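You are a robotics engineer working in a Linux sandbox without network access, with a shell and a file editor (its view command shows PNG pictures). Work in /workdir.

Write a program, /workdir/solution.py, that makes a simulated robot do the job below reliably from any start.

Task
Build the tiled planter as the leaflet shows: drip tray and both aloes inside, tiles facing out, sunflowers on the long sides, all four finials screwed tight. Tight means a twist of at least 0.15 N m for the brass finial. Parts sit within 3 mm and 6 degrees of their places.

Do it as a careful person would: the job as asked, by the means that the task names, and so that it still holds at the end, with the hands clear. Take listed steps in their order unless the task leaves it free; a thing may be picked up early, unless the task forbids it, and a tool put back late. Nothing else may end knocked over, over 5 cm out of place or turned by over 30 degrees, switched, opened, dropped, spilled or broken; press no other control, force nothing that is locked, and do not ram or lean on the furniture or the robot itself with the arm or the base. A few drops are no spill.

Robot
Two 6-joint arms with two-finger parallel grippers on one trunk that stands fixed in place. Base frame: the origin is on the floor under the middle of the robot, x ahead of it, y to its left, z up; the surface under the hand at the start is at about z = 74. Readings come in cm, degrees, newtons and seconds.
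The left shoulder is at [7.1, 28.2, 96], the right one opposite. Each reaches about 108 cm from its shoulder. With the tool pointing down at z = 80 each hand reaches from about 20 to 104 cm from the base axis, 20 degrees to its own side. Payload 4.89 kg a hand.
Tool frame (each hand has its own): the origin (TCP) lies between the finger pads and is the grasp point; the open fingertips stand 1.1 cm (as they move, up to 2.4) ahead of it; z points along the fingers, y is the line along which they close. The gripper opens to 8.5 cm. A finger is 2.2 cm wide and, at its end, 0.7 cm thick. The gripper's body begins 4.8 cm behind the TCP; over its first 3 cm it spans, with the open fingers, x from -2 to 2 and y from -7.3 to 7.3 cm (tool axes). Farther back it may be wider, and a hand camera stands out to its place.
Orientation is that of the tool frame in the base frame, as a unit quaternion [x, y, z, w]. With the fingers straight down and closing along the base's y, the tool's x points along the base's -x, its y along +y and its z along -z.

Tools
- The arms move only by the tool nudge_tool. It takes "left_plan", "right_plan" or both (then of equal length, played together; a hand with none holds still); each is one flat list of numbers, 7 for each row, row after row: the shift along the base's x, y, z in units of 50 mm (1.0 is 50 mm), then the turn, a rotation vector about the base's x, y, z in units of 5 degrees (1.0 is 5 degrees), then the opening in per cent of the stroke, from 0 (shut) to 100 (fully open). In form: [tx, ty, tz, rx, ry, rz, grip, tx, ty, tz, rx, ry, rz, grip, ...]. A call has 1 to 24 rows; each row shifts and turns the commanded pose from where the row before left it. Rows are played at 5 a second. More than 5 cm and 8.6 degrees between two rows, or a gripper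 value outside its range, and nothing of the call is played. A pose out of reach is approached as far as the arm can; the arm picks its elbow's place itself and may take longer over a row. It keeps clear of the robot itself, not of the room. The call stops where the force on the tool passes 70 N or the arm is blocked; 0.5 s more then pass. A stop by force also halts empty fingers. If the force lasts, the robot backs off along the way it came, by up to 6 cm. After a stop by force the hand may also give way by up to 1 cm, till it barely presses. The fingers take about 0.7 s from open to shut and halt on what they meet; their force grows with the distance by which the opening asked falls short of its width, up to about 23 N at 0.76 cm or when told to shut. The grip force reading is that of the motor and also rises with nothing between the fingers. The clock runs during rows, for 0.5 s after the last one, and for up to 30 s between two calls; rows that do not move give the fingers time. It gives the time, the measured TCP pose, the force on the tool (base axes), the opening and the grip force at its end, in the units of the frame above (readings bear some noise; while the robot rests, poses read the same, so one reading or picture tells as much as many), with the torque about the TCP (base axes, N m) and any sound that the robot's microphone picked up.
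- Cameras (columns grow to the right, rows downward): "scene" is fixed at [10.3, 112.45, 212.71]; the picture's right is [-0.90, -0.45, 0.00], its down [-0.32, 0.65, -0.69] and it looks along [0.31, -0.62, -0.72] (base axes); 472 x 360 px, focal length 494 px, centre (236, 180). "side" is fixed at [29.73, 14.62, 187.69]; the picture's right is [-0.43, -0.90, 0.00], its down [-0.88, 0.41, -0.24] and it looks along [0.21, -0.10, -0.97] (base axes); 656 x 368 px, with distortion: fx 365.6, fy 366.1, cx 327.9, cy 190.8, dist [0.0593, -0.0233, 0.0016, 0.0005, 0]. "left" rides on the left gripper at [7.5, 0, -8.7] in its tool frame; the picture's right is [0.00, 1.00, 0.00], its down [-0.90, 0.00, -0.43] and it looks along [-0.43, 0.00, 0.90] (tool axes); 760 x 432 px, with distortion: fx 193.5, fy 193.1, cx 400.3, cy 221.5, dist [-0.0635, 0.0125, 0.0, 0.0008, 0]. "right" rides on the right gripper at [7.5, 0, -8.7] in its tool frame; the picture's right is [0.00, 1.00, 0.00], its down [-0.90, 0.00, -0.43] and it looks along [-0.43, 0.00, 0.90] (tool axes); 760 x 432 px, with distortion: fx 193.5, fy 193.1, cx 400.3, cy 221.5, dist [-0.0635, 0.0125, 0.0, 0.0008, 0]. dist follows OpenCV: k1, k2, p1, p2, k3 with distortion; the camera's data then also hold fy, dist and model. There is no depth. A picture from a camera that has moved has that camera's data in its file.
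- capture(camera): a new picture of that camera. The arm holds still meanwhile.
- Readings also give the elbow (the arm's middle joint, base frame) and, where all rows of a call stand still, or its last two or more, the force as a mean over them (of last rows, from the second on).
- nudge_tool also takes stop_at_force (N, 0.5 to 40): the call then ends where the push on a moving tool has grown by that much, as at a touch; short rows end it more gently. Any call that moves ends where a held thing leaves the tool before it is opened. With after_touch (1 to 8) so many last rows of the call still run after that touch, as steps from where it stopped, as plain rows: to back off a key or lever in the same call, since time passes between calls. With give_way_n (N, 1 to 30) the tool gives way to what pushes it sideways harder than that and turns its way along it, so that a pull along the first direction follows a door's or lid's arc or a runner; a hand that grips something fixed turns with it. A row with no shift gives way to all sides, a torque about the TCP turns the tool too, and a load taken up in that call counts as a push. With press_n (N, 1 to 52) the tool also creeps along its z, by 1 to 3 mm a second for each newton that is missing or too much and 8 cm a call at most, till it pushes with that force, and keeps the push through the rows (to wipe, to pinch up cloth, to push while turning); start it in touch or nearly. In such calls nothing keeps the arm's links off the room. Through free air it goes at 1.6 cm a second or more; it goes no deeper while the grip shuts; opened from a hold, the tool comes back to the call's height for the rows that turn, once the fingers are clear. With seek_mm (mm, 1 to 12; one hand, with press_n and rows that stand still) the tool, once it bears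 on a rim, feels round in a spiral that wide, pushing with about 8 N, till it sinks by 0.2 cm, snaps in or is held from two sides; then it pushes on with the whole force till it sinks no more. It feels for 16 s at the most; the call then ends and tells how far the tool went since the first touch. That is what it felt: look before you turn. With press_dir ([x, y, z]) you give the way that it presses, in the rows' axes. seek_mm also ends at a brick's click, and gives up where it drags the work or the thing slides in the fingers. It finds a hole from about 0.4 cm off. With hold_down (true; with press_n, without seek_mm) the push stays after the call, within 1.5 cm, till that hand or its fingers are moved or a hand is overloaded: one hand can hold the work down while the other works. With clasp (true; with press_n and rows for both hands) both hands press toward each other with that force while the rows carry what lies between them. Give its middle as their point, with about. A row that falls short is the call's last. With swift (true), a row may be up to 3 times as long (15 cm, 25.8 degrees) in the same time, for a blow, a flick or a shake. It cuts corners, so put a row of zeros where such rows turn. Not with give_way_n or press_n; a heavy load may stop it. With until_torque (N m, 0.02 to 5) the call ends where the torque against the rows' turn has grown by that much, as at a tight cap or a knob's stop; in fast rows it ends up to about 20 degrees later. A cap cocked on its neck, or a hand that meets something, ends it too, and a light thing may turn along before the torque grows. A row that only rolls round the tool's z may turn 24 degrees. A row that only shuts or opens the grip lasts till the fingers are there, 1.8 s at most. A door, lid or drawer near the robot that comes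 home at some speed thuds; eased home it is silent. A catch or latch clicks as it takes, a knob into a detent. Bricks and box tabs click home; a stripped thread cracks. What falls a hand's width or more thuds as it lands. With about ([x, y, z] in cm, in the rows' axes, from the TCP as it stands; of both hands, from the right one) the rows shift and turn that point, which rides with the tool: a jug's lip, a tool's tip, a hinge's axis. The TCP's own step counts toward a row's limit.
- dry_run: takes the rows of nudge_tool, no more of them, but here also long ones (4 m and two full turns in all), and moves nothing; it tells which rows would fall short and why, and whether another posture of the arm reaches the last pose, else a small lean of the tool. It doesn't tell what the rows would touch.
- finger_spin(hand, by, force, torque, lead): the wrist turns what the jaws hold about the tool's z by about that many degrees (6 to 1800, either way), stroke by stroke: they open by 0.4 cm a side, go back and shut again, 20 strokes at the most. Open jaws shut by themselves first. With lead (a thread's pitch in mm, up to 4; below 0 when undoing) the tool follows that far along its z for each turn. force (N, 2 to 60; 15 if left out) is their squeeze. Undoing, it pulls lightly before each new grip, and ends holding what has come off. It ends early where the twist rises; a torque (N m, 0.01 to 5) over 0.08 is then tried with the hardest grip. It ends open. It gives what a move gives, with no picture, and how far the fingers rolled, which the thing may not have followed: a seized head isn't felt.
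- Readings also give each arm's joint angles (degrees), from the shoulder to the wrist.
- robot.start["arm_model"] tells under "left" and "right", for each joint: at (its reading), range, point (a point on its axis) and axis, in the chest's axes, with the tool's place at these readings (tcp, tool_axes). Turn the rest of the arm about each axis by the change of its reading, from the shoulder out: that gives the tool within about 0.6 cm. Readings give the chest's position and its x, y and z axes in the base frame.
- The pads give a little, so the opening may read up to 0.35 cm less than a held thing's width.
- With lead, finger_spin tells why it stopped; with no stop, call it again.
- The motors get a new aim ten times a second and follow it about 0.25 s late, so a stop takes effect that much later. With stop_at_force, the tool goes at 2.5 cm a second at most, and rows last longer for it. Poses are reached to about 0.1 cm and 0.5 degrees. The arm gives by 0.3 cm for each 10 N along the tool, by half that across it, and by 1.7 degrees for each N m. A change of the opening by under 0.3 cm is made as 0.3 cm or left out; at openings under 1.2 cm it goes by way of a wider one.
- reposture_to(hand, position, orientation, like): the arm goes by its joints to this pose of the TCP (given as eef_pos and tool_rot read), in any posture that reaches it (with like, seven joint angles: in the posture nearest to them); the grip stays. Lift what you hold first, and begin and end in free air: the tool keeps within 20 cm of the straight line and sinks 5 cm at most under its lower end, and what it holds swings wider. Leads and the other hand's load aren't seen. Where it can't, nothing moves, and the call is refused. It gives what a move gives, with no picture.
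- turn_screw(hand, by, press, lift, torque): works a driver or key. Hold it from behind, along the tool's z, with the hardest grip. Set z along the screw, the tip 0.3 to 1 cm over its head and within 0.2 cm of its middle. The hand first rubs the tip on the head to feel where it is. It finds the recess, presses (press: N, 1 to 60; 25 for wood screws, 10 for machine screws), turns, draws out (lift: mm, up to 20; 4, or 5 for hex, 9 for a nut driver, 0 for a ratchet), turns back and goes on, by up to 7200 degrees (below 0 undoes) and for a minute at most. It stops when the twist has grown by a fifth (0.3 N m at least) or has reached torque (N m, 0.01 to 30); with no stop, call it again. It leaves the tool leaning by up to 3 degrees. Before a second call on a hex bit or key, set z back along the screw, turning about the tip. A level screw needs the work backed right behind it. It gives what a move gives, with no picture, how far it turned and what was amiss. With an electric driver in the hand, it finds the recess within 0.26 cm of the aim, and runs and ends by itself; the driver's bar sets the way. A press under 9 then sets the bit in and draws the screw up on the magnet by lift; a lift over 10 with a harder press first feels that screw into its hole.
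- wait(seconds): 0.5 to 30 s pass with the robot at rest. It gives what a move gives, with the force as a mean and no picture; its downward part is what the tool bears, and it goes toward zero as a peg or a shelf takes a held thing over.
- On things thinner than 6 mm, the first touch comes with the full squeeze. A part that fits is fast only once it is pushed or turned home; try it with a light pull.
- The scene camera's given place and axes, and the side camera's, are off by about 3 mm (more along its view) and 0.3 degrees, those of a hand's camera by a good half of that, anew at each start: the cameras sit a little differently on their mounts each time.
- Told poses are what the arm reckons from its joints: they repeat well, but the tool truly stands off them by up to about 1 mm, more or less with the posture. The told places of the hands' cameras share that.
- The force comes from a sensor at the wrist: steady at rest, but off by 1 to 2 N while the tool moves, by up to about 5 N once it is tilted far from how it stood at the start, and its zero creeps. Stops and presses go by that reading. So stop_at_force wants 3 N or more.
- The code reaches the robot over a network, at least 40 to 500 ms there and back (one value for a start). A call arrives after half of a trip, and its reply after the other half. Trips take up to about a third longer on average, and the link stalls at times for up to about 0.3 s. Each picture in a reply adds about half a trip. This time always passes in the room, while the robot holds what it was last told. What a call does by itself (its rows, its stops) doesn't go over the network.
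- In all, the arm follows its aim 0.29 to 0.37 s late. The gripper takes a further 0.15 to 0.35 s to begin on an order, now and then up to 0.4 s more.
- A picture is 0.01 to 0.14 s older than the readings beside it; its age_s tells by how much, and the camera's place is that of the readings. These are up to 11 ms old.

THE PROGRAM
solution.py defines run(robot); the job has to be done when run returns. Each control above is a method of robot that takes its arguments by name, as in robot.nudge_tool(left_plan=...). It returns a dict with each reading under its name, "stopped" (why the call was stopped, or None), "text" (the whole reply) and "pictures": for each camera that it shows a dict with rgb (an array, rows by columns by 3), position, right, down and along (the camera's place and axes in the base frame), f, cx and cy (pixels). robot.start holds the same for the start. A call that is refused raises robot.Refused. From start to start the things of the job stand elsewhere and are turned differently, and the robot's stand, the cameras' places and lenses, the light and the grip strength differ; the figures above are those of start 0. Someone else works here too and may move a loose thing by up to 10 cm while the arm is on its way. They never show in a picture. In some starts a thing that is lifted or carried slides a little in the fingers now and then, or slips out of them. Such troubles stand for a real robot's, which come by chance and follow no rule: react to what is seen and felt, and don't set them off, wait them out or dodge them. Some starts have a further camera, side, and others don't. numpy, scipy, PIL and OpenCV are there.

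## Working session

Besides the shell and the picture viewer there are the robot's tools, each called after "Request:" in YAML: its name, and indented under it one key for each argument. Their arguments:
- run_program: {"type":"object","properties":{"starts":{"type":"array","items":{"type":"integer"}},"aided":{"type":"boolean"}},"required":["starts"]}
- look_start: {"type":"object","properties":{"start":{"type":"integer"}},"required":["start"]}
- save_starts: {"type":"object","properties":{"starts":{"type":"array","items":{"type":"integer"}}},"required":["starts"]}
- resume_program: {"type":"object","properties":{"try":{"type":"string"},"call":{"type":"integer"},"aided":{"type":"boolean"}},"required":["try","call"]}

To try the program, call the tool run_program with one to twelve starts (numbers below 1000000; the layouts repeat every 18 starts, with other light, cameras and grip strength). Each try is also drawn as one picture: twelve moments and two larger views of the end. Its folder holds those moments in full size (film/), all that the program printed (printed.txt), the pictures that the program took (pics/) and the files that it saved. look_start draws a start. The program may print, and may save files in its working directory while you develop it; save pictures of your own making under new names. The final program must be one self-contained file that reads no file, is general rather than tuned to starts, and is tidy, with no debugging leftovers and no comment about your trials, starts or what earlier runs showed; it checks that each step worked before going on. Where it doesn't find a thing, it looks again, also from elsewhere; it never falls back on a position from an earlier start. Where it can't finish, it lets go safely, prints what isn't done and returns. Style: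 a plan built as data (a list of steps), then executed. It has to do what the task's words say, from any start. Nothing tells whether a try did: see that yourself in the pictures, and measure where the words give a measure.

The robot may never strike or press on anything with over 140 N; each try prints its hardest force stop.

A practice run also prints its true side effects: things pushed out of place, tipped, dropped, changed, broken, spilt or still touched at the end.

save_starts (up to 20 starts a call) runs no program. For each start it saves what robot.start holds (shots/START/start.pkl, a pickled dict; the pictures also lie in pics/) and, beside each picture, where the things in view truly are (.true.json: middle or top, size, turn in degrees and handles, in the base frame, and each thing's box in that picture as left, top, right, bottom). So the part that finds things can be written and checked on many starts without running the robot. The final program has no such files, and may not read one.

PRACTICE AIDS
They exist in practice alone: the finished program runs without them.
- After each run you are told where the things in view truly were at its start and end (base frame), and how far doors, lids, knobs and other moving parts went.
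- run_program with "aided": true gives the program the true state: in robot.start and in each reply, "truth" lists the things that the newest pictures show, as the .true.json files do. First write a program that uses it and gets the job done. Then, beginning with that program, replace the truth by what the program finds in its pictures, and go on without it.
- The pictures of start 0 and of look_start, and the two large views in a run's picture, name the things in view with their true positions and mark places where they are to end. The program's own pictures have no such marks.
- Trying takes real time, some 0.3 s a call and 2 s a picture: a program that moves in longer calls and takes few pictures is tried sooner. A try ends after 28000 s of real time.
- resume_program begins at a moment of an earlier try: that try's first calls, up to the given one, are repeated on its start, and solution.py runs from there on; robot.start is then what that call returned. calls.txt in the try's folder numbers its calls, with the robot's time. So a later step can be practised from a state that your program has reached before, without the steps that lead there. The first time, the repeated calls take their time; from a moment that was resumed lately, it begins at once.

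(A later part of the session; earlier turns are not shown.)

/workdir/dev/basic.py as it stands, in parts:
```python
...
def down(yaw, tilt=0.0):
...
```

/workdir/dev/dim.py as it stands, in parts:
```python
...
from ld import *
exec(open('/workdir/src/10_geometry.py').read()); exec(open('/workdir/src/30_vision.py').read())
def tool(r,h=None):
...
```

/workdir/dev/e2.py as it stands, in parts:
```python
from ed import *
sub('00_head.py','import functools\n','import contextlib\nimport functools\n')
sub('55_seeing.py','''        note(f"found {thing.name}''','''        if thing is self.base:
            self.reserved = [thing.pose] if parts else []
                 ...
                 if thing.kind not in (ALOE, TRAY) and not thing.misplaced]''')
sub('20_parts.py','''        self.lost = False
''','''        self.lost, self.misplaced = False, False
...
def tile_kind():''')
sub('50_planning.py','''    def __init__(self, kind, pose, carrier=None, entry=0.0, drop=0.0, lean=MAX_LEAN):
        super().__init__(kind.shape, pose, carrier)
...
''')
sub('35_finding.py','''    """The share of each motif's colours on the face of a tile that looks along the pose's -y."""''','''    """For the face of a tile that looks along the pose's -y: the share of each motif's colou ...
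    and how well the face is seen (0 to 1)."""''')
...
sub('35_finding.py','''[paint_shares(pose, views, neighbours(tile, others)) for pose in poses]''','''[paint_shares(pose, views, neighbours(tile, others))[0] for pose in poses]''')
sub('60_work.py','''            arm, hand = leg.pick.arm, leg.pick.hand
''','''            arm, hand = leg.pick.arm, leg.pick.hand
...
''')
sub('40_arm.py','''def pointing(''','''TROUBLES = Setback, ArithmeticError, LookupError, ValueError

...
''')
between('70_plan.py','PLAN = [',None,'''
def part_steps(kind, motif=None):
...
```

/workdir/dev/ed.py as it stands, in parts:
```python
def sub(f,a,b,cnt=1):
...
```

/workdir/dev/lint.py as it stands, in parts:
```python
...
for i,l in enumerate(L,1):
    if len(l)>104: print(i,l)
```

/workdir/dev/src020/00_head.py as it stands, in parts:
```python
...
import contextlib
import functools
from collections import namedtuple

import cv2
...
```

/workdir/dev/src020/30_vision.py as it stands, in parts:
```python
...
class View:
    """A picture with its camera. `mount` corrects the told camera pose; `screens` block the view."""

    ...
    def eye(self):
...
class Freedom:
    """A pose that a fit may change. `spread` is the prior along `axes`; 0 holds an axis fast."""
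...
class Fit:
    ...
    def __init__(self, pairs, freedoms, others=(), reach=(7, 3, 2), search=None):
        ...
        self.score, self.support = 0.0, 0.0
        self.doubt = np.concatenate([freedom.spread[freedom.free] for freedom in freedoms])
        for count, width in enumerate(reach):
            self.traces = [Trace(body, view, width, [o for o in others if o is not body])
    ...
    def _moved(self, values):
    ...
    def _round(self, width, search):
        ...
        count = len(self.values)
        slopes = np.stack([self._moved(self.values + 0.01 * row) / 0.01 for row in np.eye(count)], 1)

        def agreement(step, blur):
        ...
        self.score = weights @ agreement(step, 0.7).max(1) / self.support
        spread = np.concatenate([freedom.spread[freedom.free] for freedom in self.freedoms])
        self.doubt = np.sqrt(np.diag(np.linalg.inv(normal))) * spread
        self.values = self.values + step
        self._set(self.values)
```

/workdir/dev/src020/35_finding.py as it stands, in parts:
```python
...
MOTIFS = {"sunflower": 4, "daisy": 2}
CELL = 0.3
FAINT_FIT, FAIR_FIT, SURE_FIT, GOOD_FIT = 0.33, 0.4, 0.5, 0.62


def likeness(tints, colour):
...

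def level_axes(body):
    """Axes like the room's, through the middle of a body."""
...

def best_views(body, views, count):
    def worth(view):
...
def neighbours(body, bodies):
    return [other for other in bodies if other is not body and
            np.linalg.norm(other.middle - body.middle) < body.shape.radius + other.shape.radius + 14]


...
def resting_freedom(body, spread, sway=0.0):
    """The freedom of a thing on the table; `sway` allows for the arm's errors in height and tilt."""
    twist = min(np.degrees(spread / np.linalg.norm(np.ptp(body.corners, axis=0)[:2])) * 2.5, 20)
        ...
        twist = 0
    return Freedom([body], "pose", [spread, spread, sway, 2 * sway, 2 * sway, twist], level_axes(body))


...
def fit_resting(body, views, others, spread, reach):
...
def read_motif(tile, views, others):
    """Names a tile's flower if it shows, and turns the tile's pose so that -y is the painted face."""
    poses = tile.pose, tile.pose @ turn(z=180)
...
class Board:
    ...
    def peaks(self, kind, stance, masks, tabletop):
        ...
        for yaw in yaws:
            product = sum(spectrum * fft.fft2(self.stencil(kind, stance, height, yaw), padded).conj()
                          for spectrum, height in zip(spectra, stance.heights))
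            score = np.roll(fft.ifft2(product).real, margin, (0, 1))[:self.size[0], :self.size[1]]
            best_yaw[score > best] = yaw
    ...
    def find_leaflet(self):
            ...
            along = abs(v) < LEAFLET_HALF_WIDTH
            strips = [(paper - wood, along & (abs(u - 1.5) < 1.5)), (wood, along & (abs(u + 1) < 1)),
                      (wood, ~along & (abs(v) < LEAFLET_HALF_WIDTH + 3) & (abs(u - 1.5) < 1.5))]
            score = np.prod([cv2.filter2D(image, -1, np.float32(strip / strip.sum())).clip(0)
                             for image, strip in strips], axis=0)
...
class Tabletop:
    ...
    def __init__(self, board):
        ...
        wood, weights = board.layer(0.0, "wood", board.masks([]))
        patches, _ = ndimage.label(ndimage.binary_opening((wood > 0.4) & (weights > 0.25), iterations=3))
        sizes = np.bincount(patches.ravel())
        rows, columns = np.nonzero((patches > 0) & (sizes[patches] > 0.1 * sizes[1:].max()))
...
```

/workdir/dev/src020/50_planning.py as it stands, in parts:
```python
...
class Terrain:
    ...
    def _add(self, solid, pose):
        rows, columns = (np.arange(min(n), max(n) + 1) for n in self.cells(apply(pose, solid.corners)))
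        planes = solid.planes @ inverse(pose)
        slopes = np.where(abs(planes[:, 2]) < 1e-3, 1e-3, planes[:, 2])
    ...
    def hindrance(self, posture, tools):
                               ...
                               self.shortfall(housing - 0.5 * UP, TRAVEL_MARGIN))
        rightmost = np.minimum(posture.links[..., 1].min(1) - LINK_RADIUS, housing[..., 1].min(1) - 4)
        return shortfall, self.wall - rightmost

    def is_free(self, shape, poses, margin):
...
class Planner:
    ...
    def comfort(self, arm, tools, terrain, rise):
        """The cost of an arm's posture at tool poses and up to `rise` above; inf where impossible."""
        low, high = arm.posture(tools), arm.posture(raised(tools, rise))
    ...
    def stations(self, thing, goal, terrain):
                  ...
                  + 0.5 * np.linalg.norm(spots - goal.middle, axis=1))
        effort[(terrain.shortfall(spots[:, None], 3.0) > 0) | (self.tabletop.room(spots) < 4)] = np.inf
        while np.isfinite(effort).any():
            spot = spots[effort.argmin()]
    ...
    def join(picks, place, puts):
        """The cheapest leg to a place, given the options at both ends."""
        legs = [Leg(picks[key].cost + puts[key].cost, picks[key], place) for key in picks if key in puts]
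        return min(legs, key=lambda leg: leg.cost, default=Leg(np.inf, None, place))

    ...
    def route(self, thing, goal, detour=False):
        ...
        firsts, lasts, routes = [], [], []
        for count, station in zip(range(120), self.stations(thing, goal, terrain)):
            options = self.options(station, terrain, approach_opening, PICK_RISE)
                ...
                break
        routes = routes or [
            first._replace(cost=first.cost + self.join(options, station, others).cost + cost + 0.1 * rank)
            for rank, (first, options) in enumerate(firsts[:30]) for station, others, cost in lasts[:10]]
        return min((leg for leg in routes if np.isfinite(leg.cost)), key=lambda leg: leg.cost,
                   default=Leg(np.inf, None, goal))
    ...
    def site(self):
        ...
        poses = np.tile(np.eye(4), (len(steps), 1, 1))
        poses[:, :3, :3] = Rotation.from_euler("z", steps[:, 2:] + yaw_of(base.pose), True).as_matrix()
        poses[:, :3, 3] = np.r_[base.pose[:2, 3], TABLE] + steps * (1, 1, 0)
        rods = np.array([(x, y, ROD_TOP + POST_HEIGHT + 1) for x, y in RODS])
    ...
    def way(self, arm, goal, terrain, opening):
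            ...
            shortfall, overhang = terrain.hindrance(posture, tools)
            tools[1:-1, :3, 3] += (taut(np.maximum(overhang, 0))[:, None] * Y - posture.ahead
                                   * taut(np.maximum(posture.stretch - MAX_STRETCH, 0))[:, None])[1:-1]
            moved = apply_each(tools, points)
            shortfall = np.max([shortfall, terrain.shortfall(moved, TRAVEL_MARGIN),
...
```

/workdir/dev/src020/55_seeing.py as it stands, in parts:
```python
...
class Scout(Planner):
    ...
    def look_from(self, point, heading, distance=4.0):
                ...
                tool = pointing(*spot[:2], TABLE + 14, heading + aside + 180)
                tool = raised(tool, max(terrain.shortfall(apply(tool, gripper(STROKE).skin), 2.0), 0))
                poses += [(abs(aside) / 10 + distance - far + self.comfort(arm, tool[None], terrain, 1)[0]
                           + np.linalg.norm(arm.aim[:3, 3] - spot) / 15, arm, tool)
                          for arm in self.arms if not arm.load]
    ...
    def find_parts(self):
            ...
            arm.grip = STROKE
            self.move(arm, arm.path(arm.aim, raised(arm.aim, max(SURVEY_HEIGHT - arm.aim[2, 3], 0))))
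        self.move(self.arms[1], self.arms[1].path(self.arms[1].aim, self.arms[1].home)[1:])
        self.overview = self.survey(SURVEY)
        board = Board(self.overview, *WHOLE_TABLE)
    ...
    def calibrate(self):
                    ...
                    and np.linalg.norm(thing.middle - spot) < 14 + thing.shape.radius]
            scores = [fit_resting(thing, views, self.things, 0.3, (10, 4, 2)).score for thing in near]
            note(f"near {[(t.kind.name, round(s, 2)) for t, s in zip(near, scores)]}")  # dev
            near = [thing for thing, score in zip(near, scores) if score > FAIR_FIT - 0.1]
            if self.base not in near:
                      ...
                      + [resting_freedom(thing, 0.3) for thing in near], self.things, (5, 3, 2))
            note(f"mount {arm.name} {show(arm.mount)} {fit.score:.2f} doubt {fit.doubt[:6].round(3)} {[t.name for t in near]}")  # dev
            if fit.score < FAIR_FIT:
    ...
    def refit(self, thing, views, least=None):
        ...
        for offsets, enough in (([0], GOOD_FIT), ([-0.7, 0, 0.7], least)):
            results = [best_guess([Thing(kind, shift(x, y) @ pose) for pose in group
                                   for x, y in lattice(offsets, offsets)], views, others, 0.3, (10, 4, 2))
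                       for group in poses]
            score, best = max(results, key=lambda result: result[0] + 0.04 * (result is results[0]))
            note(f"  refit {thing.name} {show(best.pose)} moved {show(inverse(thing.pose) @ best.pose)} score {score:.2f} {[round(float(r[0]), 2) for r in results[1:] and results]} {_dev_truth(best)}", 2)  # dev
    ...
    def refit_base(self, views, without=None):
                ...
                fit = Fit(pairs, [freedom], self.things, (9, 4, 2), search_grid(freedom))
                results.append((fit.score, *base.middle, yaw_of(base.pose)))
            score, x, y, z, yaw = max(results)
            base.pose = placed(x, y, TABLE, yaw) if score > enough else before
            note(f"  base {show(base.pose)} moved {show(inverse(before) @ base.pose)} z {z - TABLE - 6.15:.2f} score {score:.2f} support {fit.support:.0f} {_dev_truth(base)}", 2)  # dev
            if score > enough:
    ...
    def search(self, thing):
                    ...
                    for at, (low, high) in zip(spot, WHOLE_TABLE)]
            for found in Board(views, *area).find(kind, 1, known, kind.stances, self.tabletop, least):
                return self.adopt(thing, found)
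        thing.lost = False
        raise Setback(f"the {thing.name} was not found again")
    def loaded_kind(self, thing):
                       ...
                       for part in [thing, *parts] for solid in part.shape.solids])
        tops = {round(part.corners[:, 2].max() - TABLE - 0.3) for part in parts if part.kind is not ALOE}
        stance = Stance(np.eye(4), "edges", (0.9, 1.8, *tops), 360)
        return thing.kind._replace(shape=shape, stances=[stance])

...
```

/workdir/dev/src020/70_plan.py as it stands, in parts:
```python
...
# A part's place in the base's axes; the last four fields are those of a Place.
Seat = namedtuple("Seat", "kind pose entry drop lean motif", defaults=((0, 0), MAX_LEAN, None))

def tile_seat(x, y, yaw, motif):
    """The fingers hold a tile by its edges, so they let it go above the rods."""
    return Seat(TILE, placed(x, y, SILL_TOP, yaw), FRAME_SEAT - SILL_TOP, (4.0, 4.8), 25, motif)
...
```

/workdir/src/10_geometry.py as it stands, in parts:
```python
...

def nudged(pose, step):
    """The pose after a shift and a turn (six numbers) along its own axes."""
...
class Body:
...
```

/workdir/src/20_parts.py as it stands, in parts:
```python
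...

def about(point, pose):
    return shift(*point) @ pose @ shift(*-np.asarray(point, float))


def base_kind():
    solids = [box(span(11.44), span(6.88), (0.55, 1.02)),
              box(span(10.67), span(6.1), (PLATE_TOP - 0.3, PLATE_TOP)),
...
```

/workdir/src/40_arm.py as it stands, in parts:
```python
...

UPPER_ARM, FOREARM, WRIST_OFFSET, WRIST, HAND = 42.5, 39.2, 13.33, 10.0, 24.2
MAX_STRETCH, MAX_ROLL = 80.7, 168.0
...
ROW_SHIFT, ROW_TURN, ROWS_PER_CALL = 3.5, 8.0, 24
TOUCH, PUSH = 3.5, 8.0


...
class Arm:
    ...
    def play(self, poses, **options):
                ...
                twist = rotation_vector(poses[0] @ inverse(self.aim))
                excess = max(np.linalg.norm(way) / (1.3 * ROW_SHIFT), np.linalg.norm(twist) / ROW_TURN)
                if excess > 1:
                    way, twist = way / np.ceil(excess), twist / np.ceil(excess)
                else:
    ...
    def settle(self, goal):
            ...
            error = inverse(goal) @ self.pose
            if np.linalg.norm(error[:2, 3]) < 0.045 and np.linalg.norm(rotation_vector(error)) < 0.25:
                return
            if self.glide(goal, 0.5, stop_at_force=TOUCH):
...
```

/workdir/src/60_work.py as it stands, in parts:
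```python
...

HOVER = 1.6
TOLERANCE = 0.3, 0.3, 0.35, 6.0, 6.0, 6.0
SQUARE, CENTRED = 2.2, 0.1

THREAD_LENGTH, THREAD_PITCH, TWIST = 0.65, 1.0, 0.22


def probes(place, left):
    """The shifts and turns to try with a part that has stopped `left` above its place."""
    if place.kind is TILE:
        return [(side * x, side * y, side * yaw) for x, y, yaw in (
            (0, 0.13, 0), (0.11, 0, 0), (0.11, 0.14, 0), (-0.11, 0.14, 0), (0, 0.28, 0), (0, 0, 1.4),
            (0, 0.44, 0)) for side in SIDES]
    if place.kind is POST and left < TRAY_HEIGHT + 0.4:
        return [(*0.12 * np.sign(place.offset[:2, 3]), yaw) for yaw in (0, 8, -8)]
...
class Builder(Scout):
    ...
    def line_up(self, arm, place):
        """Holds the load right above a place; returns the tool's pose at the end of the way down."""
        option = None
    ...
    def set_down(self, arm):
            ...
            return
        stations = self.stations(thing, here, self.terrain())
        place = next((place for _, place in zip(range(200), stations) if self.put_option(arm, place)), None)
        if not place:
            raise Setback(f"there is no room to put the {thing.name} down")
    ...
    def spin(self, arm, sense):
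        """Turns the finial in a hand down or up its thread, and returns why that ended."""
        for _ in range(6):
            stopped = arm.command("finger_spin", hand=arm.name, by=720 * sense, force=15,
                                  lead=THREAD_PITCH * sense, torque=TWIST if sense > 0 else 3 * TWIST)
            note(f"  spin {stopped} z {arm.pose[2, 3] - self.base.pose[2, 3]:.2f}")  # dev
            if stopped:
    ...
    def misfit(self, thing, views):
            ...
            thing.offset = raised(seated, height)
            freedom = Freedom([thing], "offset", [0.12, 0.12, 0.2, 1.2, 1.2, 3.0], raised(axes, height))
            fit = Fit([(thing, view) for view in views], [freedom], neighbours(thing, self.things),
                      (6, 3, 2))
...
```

```bash
cd /workdir/dev && python3 - <<'E'
from ed import *
V,F,A,P,S,W='30_vision.py','35_finding.py','40_arm.py','50_planning.py','55_seeing.py','60_work.py'
sub(V,"A picture with its camera. `mount` corrects the told camera pose; `screens` block the view.","A picture with its camera. `mount` corrects the told pose; `screens` block the view.")
sub(V,"""        slopes = np.stack([self._moved(self.values + 0.01 * row) / 0.01 for row in np.eye(count)], 1)
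""","""        slopes = np.stack([self._moved(self.values + 0.01 * row) for row in np.eye(count)], 1) / 0.01
""".replace("slopes = np.stack([self._moved(self.values + 0.01 * row) for row in np.eye(count)], 1) / 0.01","slopes = 100 * np.stack([self._moved(self.values + row / 100) for row in np.eye(count)], 1)"))
sub(V,"        self.doubt = np.concatenate([freedom.spread[freedom.free] for freedom in freedoms])\n","")
sub(V,"""        spread = np.concatenate([freedom.spread[freedom.free] for freedom in self.freedoms])
        self.doubt = np.sqrt(np.diag(np.linalg.inv(normal))) * spread
""","")
sub(S," doubt {fit.doubt[:6].round(3)}","")
sub(F,"""    return [other for other in bodies if other is not body and
            np.linalg.norm(other.middle - body.middle) < body.shape.radius + other.shape.radius + 14]
""","""    reach = body.shape.radius + 14
    return [other for other in bodies if other is not body
            and np.linalg.norm(other.middle - body.middle) < reach + other.shape.radius]
""")
sub(F,"The freedom of a thing on the table; `sway` allows for the arm's errors in height and tilt.","The freedom of a thing on the table; `sway` allows for errors in height and tilt.")
sub(F,"""    return Freedom([body], "pose", [spread, spread, sway, 2 * sway, 2 * sway, twist], level_axes(body))""",
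"""    return Freedom([body], "pose", [spread, spread, sway, 2 * sway, 2 * sway, twist],
                   shift(*body.middle))""")
between(F,"def level_axes","def best_views","")
sub(F,"Names a tile's flower if it shows, and turns the tile's pose so that -y is the painted face.","Names a tile's flower if it shows, and turns its pose so that -y is the painted face.")
sub(F,"""            product = sum(spectrum * fft.fft2(self.stencil(kind, stance, height, yaw), padded).conj()
                          for spectrum, height in zip(spectra, stance.heights))
""","""            stencils = [self.stencil(kind, stance, height, yaw) for height in stance.heights]
            product = sum(spectrum * fft.fft2(stencil, padded).conj()
                          for spectrum, stencil in zip(spectra, stencils))
""")
sub(F,"""            strips = [(paper - wood, along & (abs(u - 1.5) < 1.5)), (wood, along & (abs(u + 1) < 1)),
                      (wood, ~along & (abs(v) < LEAFLET_HALF_WIDTH + 3) & (abs(u - 1.5) < 1.5))]
""","""            behind, before = abs(u - 1.5) < 1.5, abs(u + 1) < 1
            strips = [(paper - wood, along & behind), (wood, along & before),
                      (wood, ~along & (abs(v) < LEAFLET_HALF_WIDTH + 3) & behind)]
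""")
sub(F,"""        patches, _ = ndimage.label(ndimage.binary_opening((wood > 0.4) & (weights > 0.25), iterations=3))
""","""        bare = ndimage.binary_opening((wood > 0.4) & (weights > 0.25), iterations=3)
        patches, _ = ndimage.label(bare)
""")
sub(A,"""                excess = max(np.linalg.norm(way) / (1.3 * ROW_SHIFT), np.linalg.norm(twist) / ROW_TURN)
""","""                excess = max(np.linalg.norm(way) / (1.3 * ROW_SHIFT),
                             np.linalg.norm(twist) / ROW_TURN)
""")
sub(A,"""            if np.linalg.norm(error[:2, 3]) < 0.045 and np.linalg.norm(rotation_vector(error)) < 0.25:
""","""            if np.hypot(*error[:2, 3]) < 0.045 and np.linalg.norm(rotation_vector(error)) < 0.25:
""")
sub(P,"""        rows, columns = (np.arange(min(n), max(n) + 1) for n in self.cells(apply(pose, solid.corners)))
""","""        corners = self.cells(apply(pose, solid.corners))
        rows, columns = (np.arange(min(cells), max(cells) + 1) for cells in corners)
""")
sub(P,"""        rightmost = np.minimum(posture.links[..., 1].min(1) - LINK_RADIUS, housing[..., 1].min(1) - 4)
""","""        rightmost = np.minimum(posture.links[..., 1].min(1) - LINK_RADIUS,
                               housing[..., 1].min(1) - 4)
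""")
sub(P,"The cost of an arm's posture at tool poses and up to `rise` above; inf where impossible.","The cost of an arm's posture at tool poses and up to `rise` above, inf if impossible.")
sub(P,"""        effort[(terrain.shortfall(spots[:, None], 3.0) > 0) | (self.tabletop.room(spots) < 4)] = np.inf
""","""        effort[terrain.shortfall(spots[:, None], 3.0) > 0] = np.inf
        effort[self.tabletop.room(spots) < 4] = np.inf
""")
sub(P,"""        legs = [Leg(picks[key].cost + puts[key].cost, picks[key], place) for key in picks if key in puts]
""","""        legs = [Leg(pick.cost + puts[key].cost, pick, place)
                for key, pick in picks.items() if key in puts]
""")
sub(P,"""        routes = routes or [
            first._replace(cost=first.cost + self.join(options, station, others).cost + cost + 0.1 * rank)
            for rank, (first, options) in enumerate(firsts[:30]) for station, others, cost in lasts[:10]]
""","""        for rank, (first, options) in enumerate([] if routes else firsts[:30]):
            for station, others, cost in lasts[:10]:
                between = self.join(options, station, others)
                routes.append(first._replace(cost=first.cost + between.cost + cost + 0.1 * rank))
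""")
sub(P,"""        poses[:, :3, :3] = Rotation.from_euler("z", steps[:, 2:] + yaw_of(base.pose), True).as_matrix()
""","""        yaws = steps[:, 2:] + yaw_of(base.pose)
        poses[:, :3, :3] = Rotation.from_euler("z", yaws, degrees=True).as_matrix()
""")
sub(P,"""            tools[1:-1, :3, 3] += (taut(np.maximum(overhang, 0))[:, None] * Y - posture.ahead
                                   * taut(np.maximum(posture.stretch - MAX_STRETCH, 0))[:, None])[1:-1]
""","""            off_wall = taut(np.maximum(overhang, 0))[:, None] * Y
            drawn_in = taut(np.maximum(posture.stretch - MAX_STRETCH, 0))[:, None] * posture.ahead
            tools[1:-1, :3, 3] += (off_wall - drawn_in)[1:-1]
""")
sub(S,"""                tool = raised(tool, max(terrain.shortfall(apply(tool, gripper(STROKE).skin), 2.0), 0))
                poses += [(abs(aside) / 10 + distance - far + self.comfort(arm, tool[None], terrain, 1)[0]
""","""                shortfall = terrain.shortfall(apply(tool, gripper(STROKE).skin), 2.0)
                tool = raised(tool, max(shortfall, 0))
                penalty = abs(aside) / 10 + distance - far
                poses += [(penalty + self.comfort(arm, tool[None], terrain, 1)[0]
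""")
sub(S,"""            self.move(arm, arm.path(arm.aim, raised(arm.aim, max(SURVEY_HEIGHT - arm.aim[2, 3], 0))))
        self.move(self.arms[1], self.arms[1].path(self.arms[1].aim, self.arms[1].home)[1:])
""","""            above = raised(arm.aim, max(SURVEY_HEIGHT - arm.aim[2, 3], 0))
            self.move(arm, arm.path(arm.aim, above))
        second = self.arms[1]
        self.move(second, second.path(second.aim, second.home)[1:])
""")
sub(S,"""            scores = [fit_resting(thing, views, self.things, 0.3, (10, 4, 2)).score for thing in near]
""","""            scores = [fit_resting(thing, views, self.things, 0.3, (10, 4, 2)).score
                      for thing in near]
""")
sub(S,"""            results = [best_guess([Thing(kind, shift(x, y) @ pose) for pose in group
                                   for x, y in lattice(offsets, offsets)], views, others, 0.3, (10, 4, 2))
                       for group in poses]
""","""            shifts = [shift(x, y) for x, y in lattice(offsets, offsets)]
            trials = [[Thing(kind, by @ pose) for pose in group for by in shifts] for group in poses]
            results = [best_guess(group, views, others, 0.3, (10, 4, 2)) for group in trials]
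""".replace("""            trials = [[Thing(kind, by @ pose) for pose in group for by in shifts] for group in poses]
            results = [best_guess(group, views, others, 0.3, (10, 4, 2)) for group in trials]
""","""            results = [best_guess([Thing(kind, by @ pose) for pose in group for by in shifts],
                                  views, others, 0.3, (10, 4, 2)) for group in poses]
"""))
sub(S,"""            for found in Board(views, *area).find(kind, 1, known, kind.stances, self.tabletop, least):
                return self.adopt(thing, found)
""","""            found = Board(views, *area).find(kind, 1, known, kind.stances, self.tabletop, least)
            if found:
                self.adopt(thing, found[0])
                return
""")
sub(S,"""        tops = {round(part.corners[:, 2].max() - TABLE - 0.3) for part in parts if part.kind is not ALOE}
""","""        tops = {round(part.corners[:, 2].max() - TABLE - 0.3)
                for part in parts if part.kind is not ALOE}
""")
sub(S,"""                results.append((fit.score, *base.middle, yaw_of(base.pose)))
            score, x, y, z, yaw = max(results)
""","""                results.append((fit.score, *base.middle[:2], yaw_of(base.pose)))
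            score, x, y, yaw = max(results)
""")
sub(S," z {z - TABLE - 6.15:.2f}","")
between(W,"        return [(side * x, side * y, side * yaw) for x, y, yaw in (","    if place.kind is POST","""        return [side * np.array(probe) for probe in TILE_PROBES for side in SIDES]
""")
sub(W,"""THREAD_LENGTH, THREAD_PITCH, TWIST = 0.65, 1.0, 0.22
""","""THREAD_LENGTH, THREAD_PITCH, TWIST = 0.65, 1.0, 0.22

# Shifts along a tile, shifts across it, and turns, each tried to both sides.
TILE_PROBES = [(0, 0.13, 0), (0.11, 0, 0), (0.11, 0.14, 0), (-0.11, 0.14, 0), (0, 0.28, 0),
               (0, 0, 1.4), (0, 0.44, 0)]
""")
sub(W,"Holds the load right above a place; returns the tool's pose at the end of the way down.","Holds the load right above a place; returns the tool's pose at the end of its way.")
sub(W,"""        stations = self.stations(thing, here, self.terrain())
        place = next((place for _, place in zip(range(200), stations) if self.put_option(arm, place)), None)
""","""        stations = itertools.islice(self.stations(thing, here, self.terrain()), 200)
        place = next((place for place in stations if self.put_option(arm, place)), None)
""")
sub(P,"for count, station in zip(range(120), self.stations(thing, goal, terrain)):","for count, station in enumerate(itertools.islice(self.stations(thing, goal, terrain), 120)):")
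sub('00_head.py',"import functools\n","import functools\nimport itertools\n")
sub(W,"""        for _ in range(6):
            stopped = arm.command("finger_spin", hand=arm.name, by=720 * sense, force=15,
                                  lead=THREAD_PITCH * sense, torque=TWIST if sense > 0 else 3 * TWIST)
""","""        torque = TWIST if sense > 0 else 3 * TWIST
        for _ in range(6):
            stopped = arm.command("finger_spin", hand=arm.name, by=720 * sense, force=15,
                                  lead=THREAD_PITCH * sense, torque=torque)
""")
sub(W,"""            freedom = Freedom([thing], "offset", [0.12, 0.12, 0.2, 1.2, 1.2, 3.0], raised(axes, height))
""","""            freedom = Freedom([thing], "offset", SEAT_PLAY, raised(axes, height))
""")
sub(W,"""HOVER = 1.6
TOLERANCE = 0.3, 0.3, 0.35, 6.0, 6.0, 6.0
SQUARE, CENTRED = 2.2, 0.1

THREAD_LENGTH, THREAD_PITCH, TWIST = 0.65, 1.0, 0.22
""","""HOVER = 1.6

# How far a built-in part may stand off its seat, and how far it is likely to: shifts and turns.
TOLERANCE = 0.3, 0.3, 0.35, 6.0, 6.0, 6.0
SEAT_PLAY = 0.12, 0.12, 0.2, 1.2, 1.2, 3.0

# A post turned by less than SQUARE, and a tray or pot off by less than CENTRED, is left alone.
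SQUARE, CENTRED = 2.2, 0.1

# The finials' thread: its length, its pitch in mm, and the twist in N m that it is tightened to.
THREAD_LENGTH, THREAD_PITCH, TWIST = 0.65, 1.0, 0.22
""")
between('20_parts.py',"def about(point","def base_kind","")
sub('10_geometry.py',"def nudged(pose, step):",'''def about(point, pose):
    """A motion made about a point instead of the origin."""
    return shift(*point) @ pose @ shift(*-np.asarray(point, float))


def nudged(pose, step):''')
sub('70_plan.py',"MAX_LEAN, None))\n\ndef tile_seat","MAX_LEAN, None))\n\n\ndef tile_seat")
sub(A,"TOUCH, PUSH = 3.5, 8.0\n","\n# The forces, in N, at which a gentle and a firm move stop.\nTOUCH, PUSH = 3.5, 8.0\n")
sub(A,"UPPER_ARM, FOREARM,","# The lengths of an arm's links, and the limits of its reach and of its wrist's roll.\nUPPER_ARM, FOREARM,")
sub(F,"CELL = 0.3\nFAINT_FIT","CELL = 0.3\n\n# Grades for the share of a shape's edges that are found in the pictures.\nFAINT_FIT")
E
cd /workdir; grep -n "level_axes\|\.doubt" src/* ; sed -i 's/len(l)>104/len(l)>100/' dev/lint.py; python3 dev/build.py final && python3 dev/lint.py; python3 dev/build.py; python3 dev/lint.py | head -5; cd dev; OMP_NUM_THREADS=1 timeout 500 python3 p1.py 3 2>&1 | tail -12 | cut -c1-200
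```

```text
unused [('run', 2222)]
2231 lines; >100: 0 >104:
unused [('run', 2289), ('sys', 0)]
2302 lines; >100: 30 >104:
26     _LOG.write("[%d c%d p%d] %s\n" % (time.time() - _T0, _STATE["calls"], _STATE["pics"], text)); _LOG.flush()  # dev
28 def show(pose): return "%s%s" % (np.round(pose[:3, 3], 2).tolist(), np.round(rotation_vector(pose), 1).tolist())  # dev
31     os_ = [o for o in (_STATE.get("truth") or []) if isinstance(o, dict) and thing.kind.name in o["name"].split()[-1]]  # dev
3 23s site [-12.   3.]/-90 (1s); |clear; alo:R31>31@74,-14 c9; |clear; pos:R0>0@84,-16 c0; |; pos:L12>12 c10 d1.0; SQ 1,2,1,1,1,1; SQ 1,11,10,1,10,10; fra:R12>12 c10; fin:L0>0@65,-11 c13 6s; fin:R44>4
```

```bash
cd /workdir; tail -2 solution.py
```

```text
            return
    print("The planter is built.")
```

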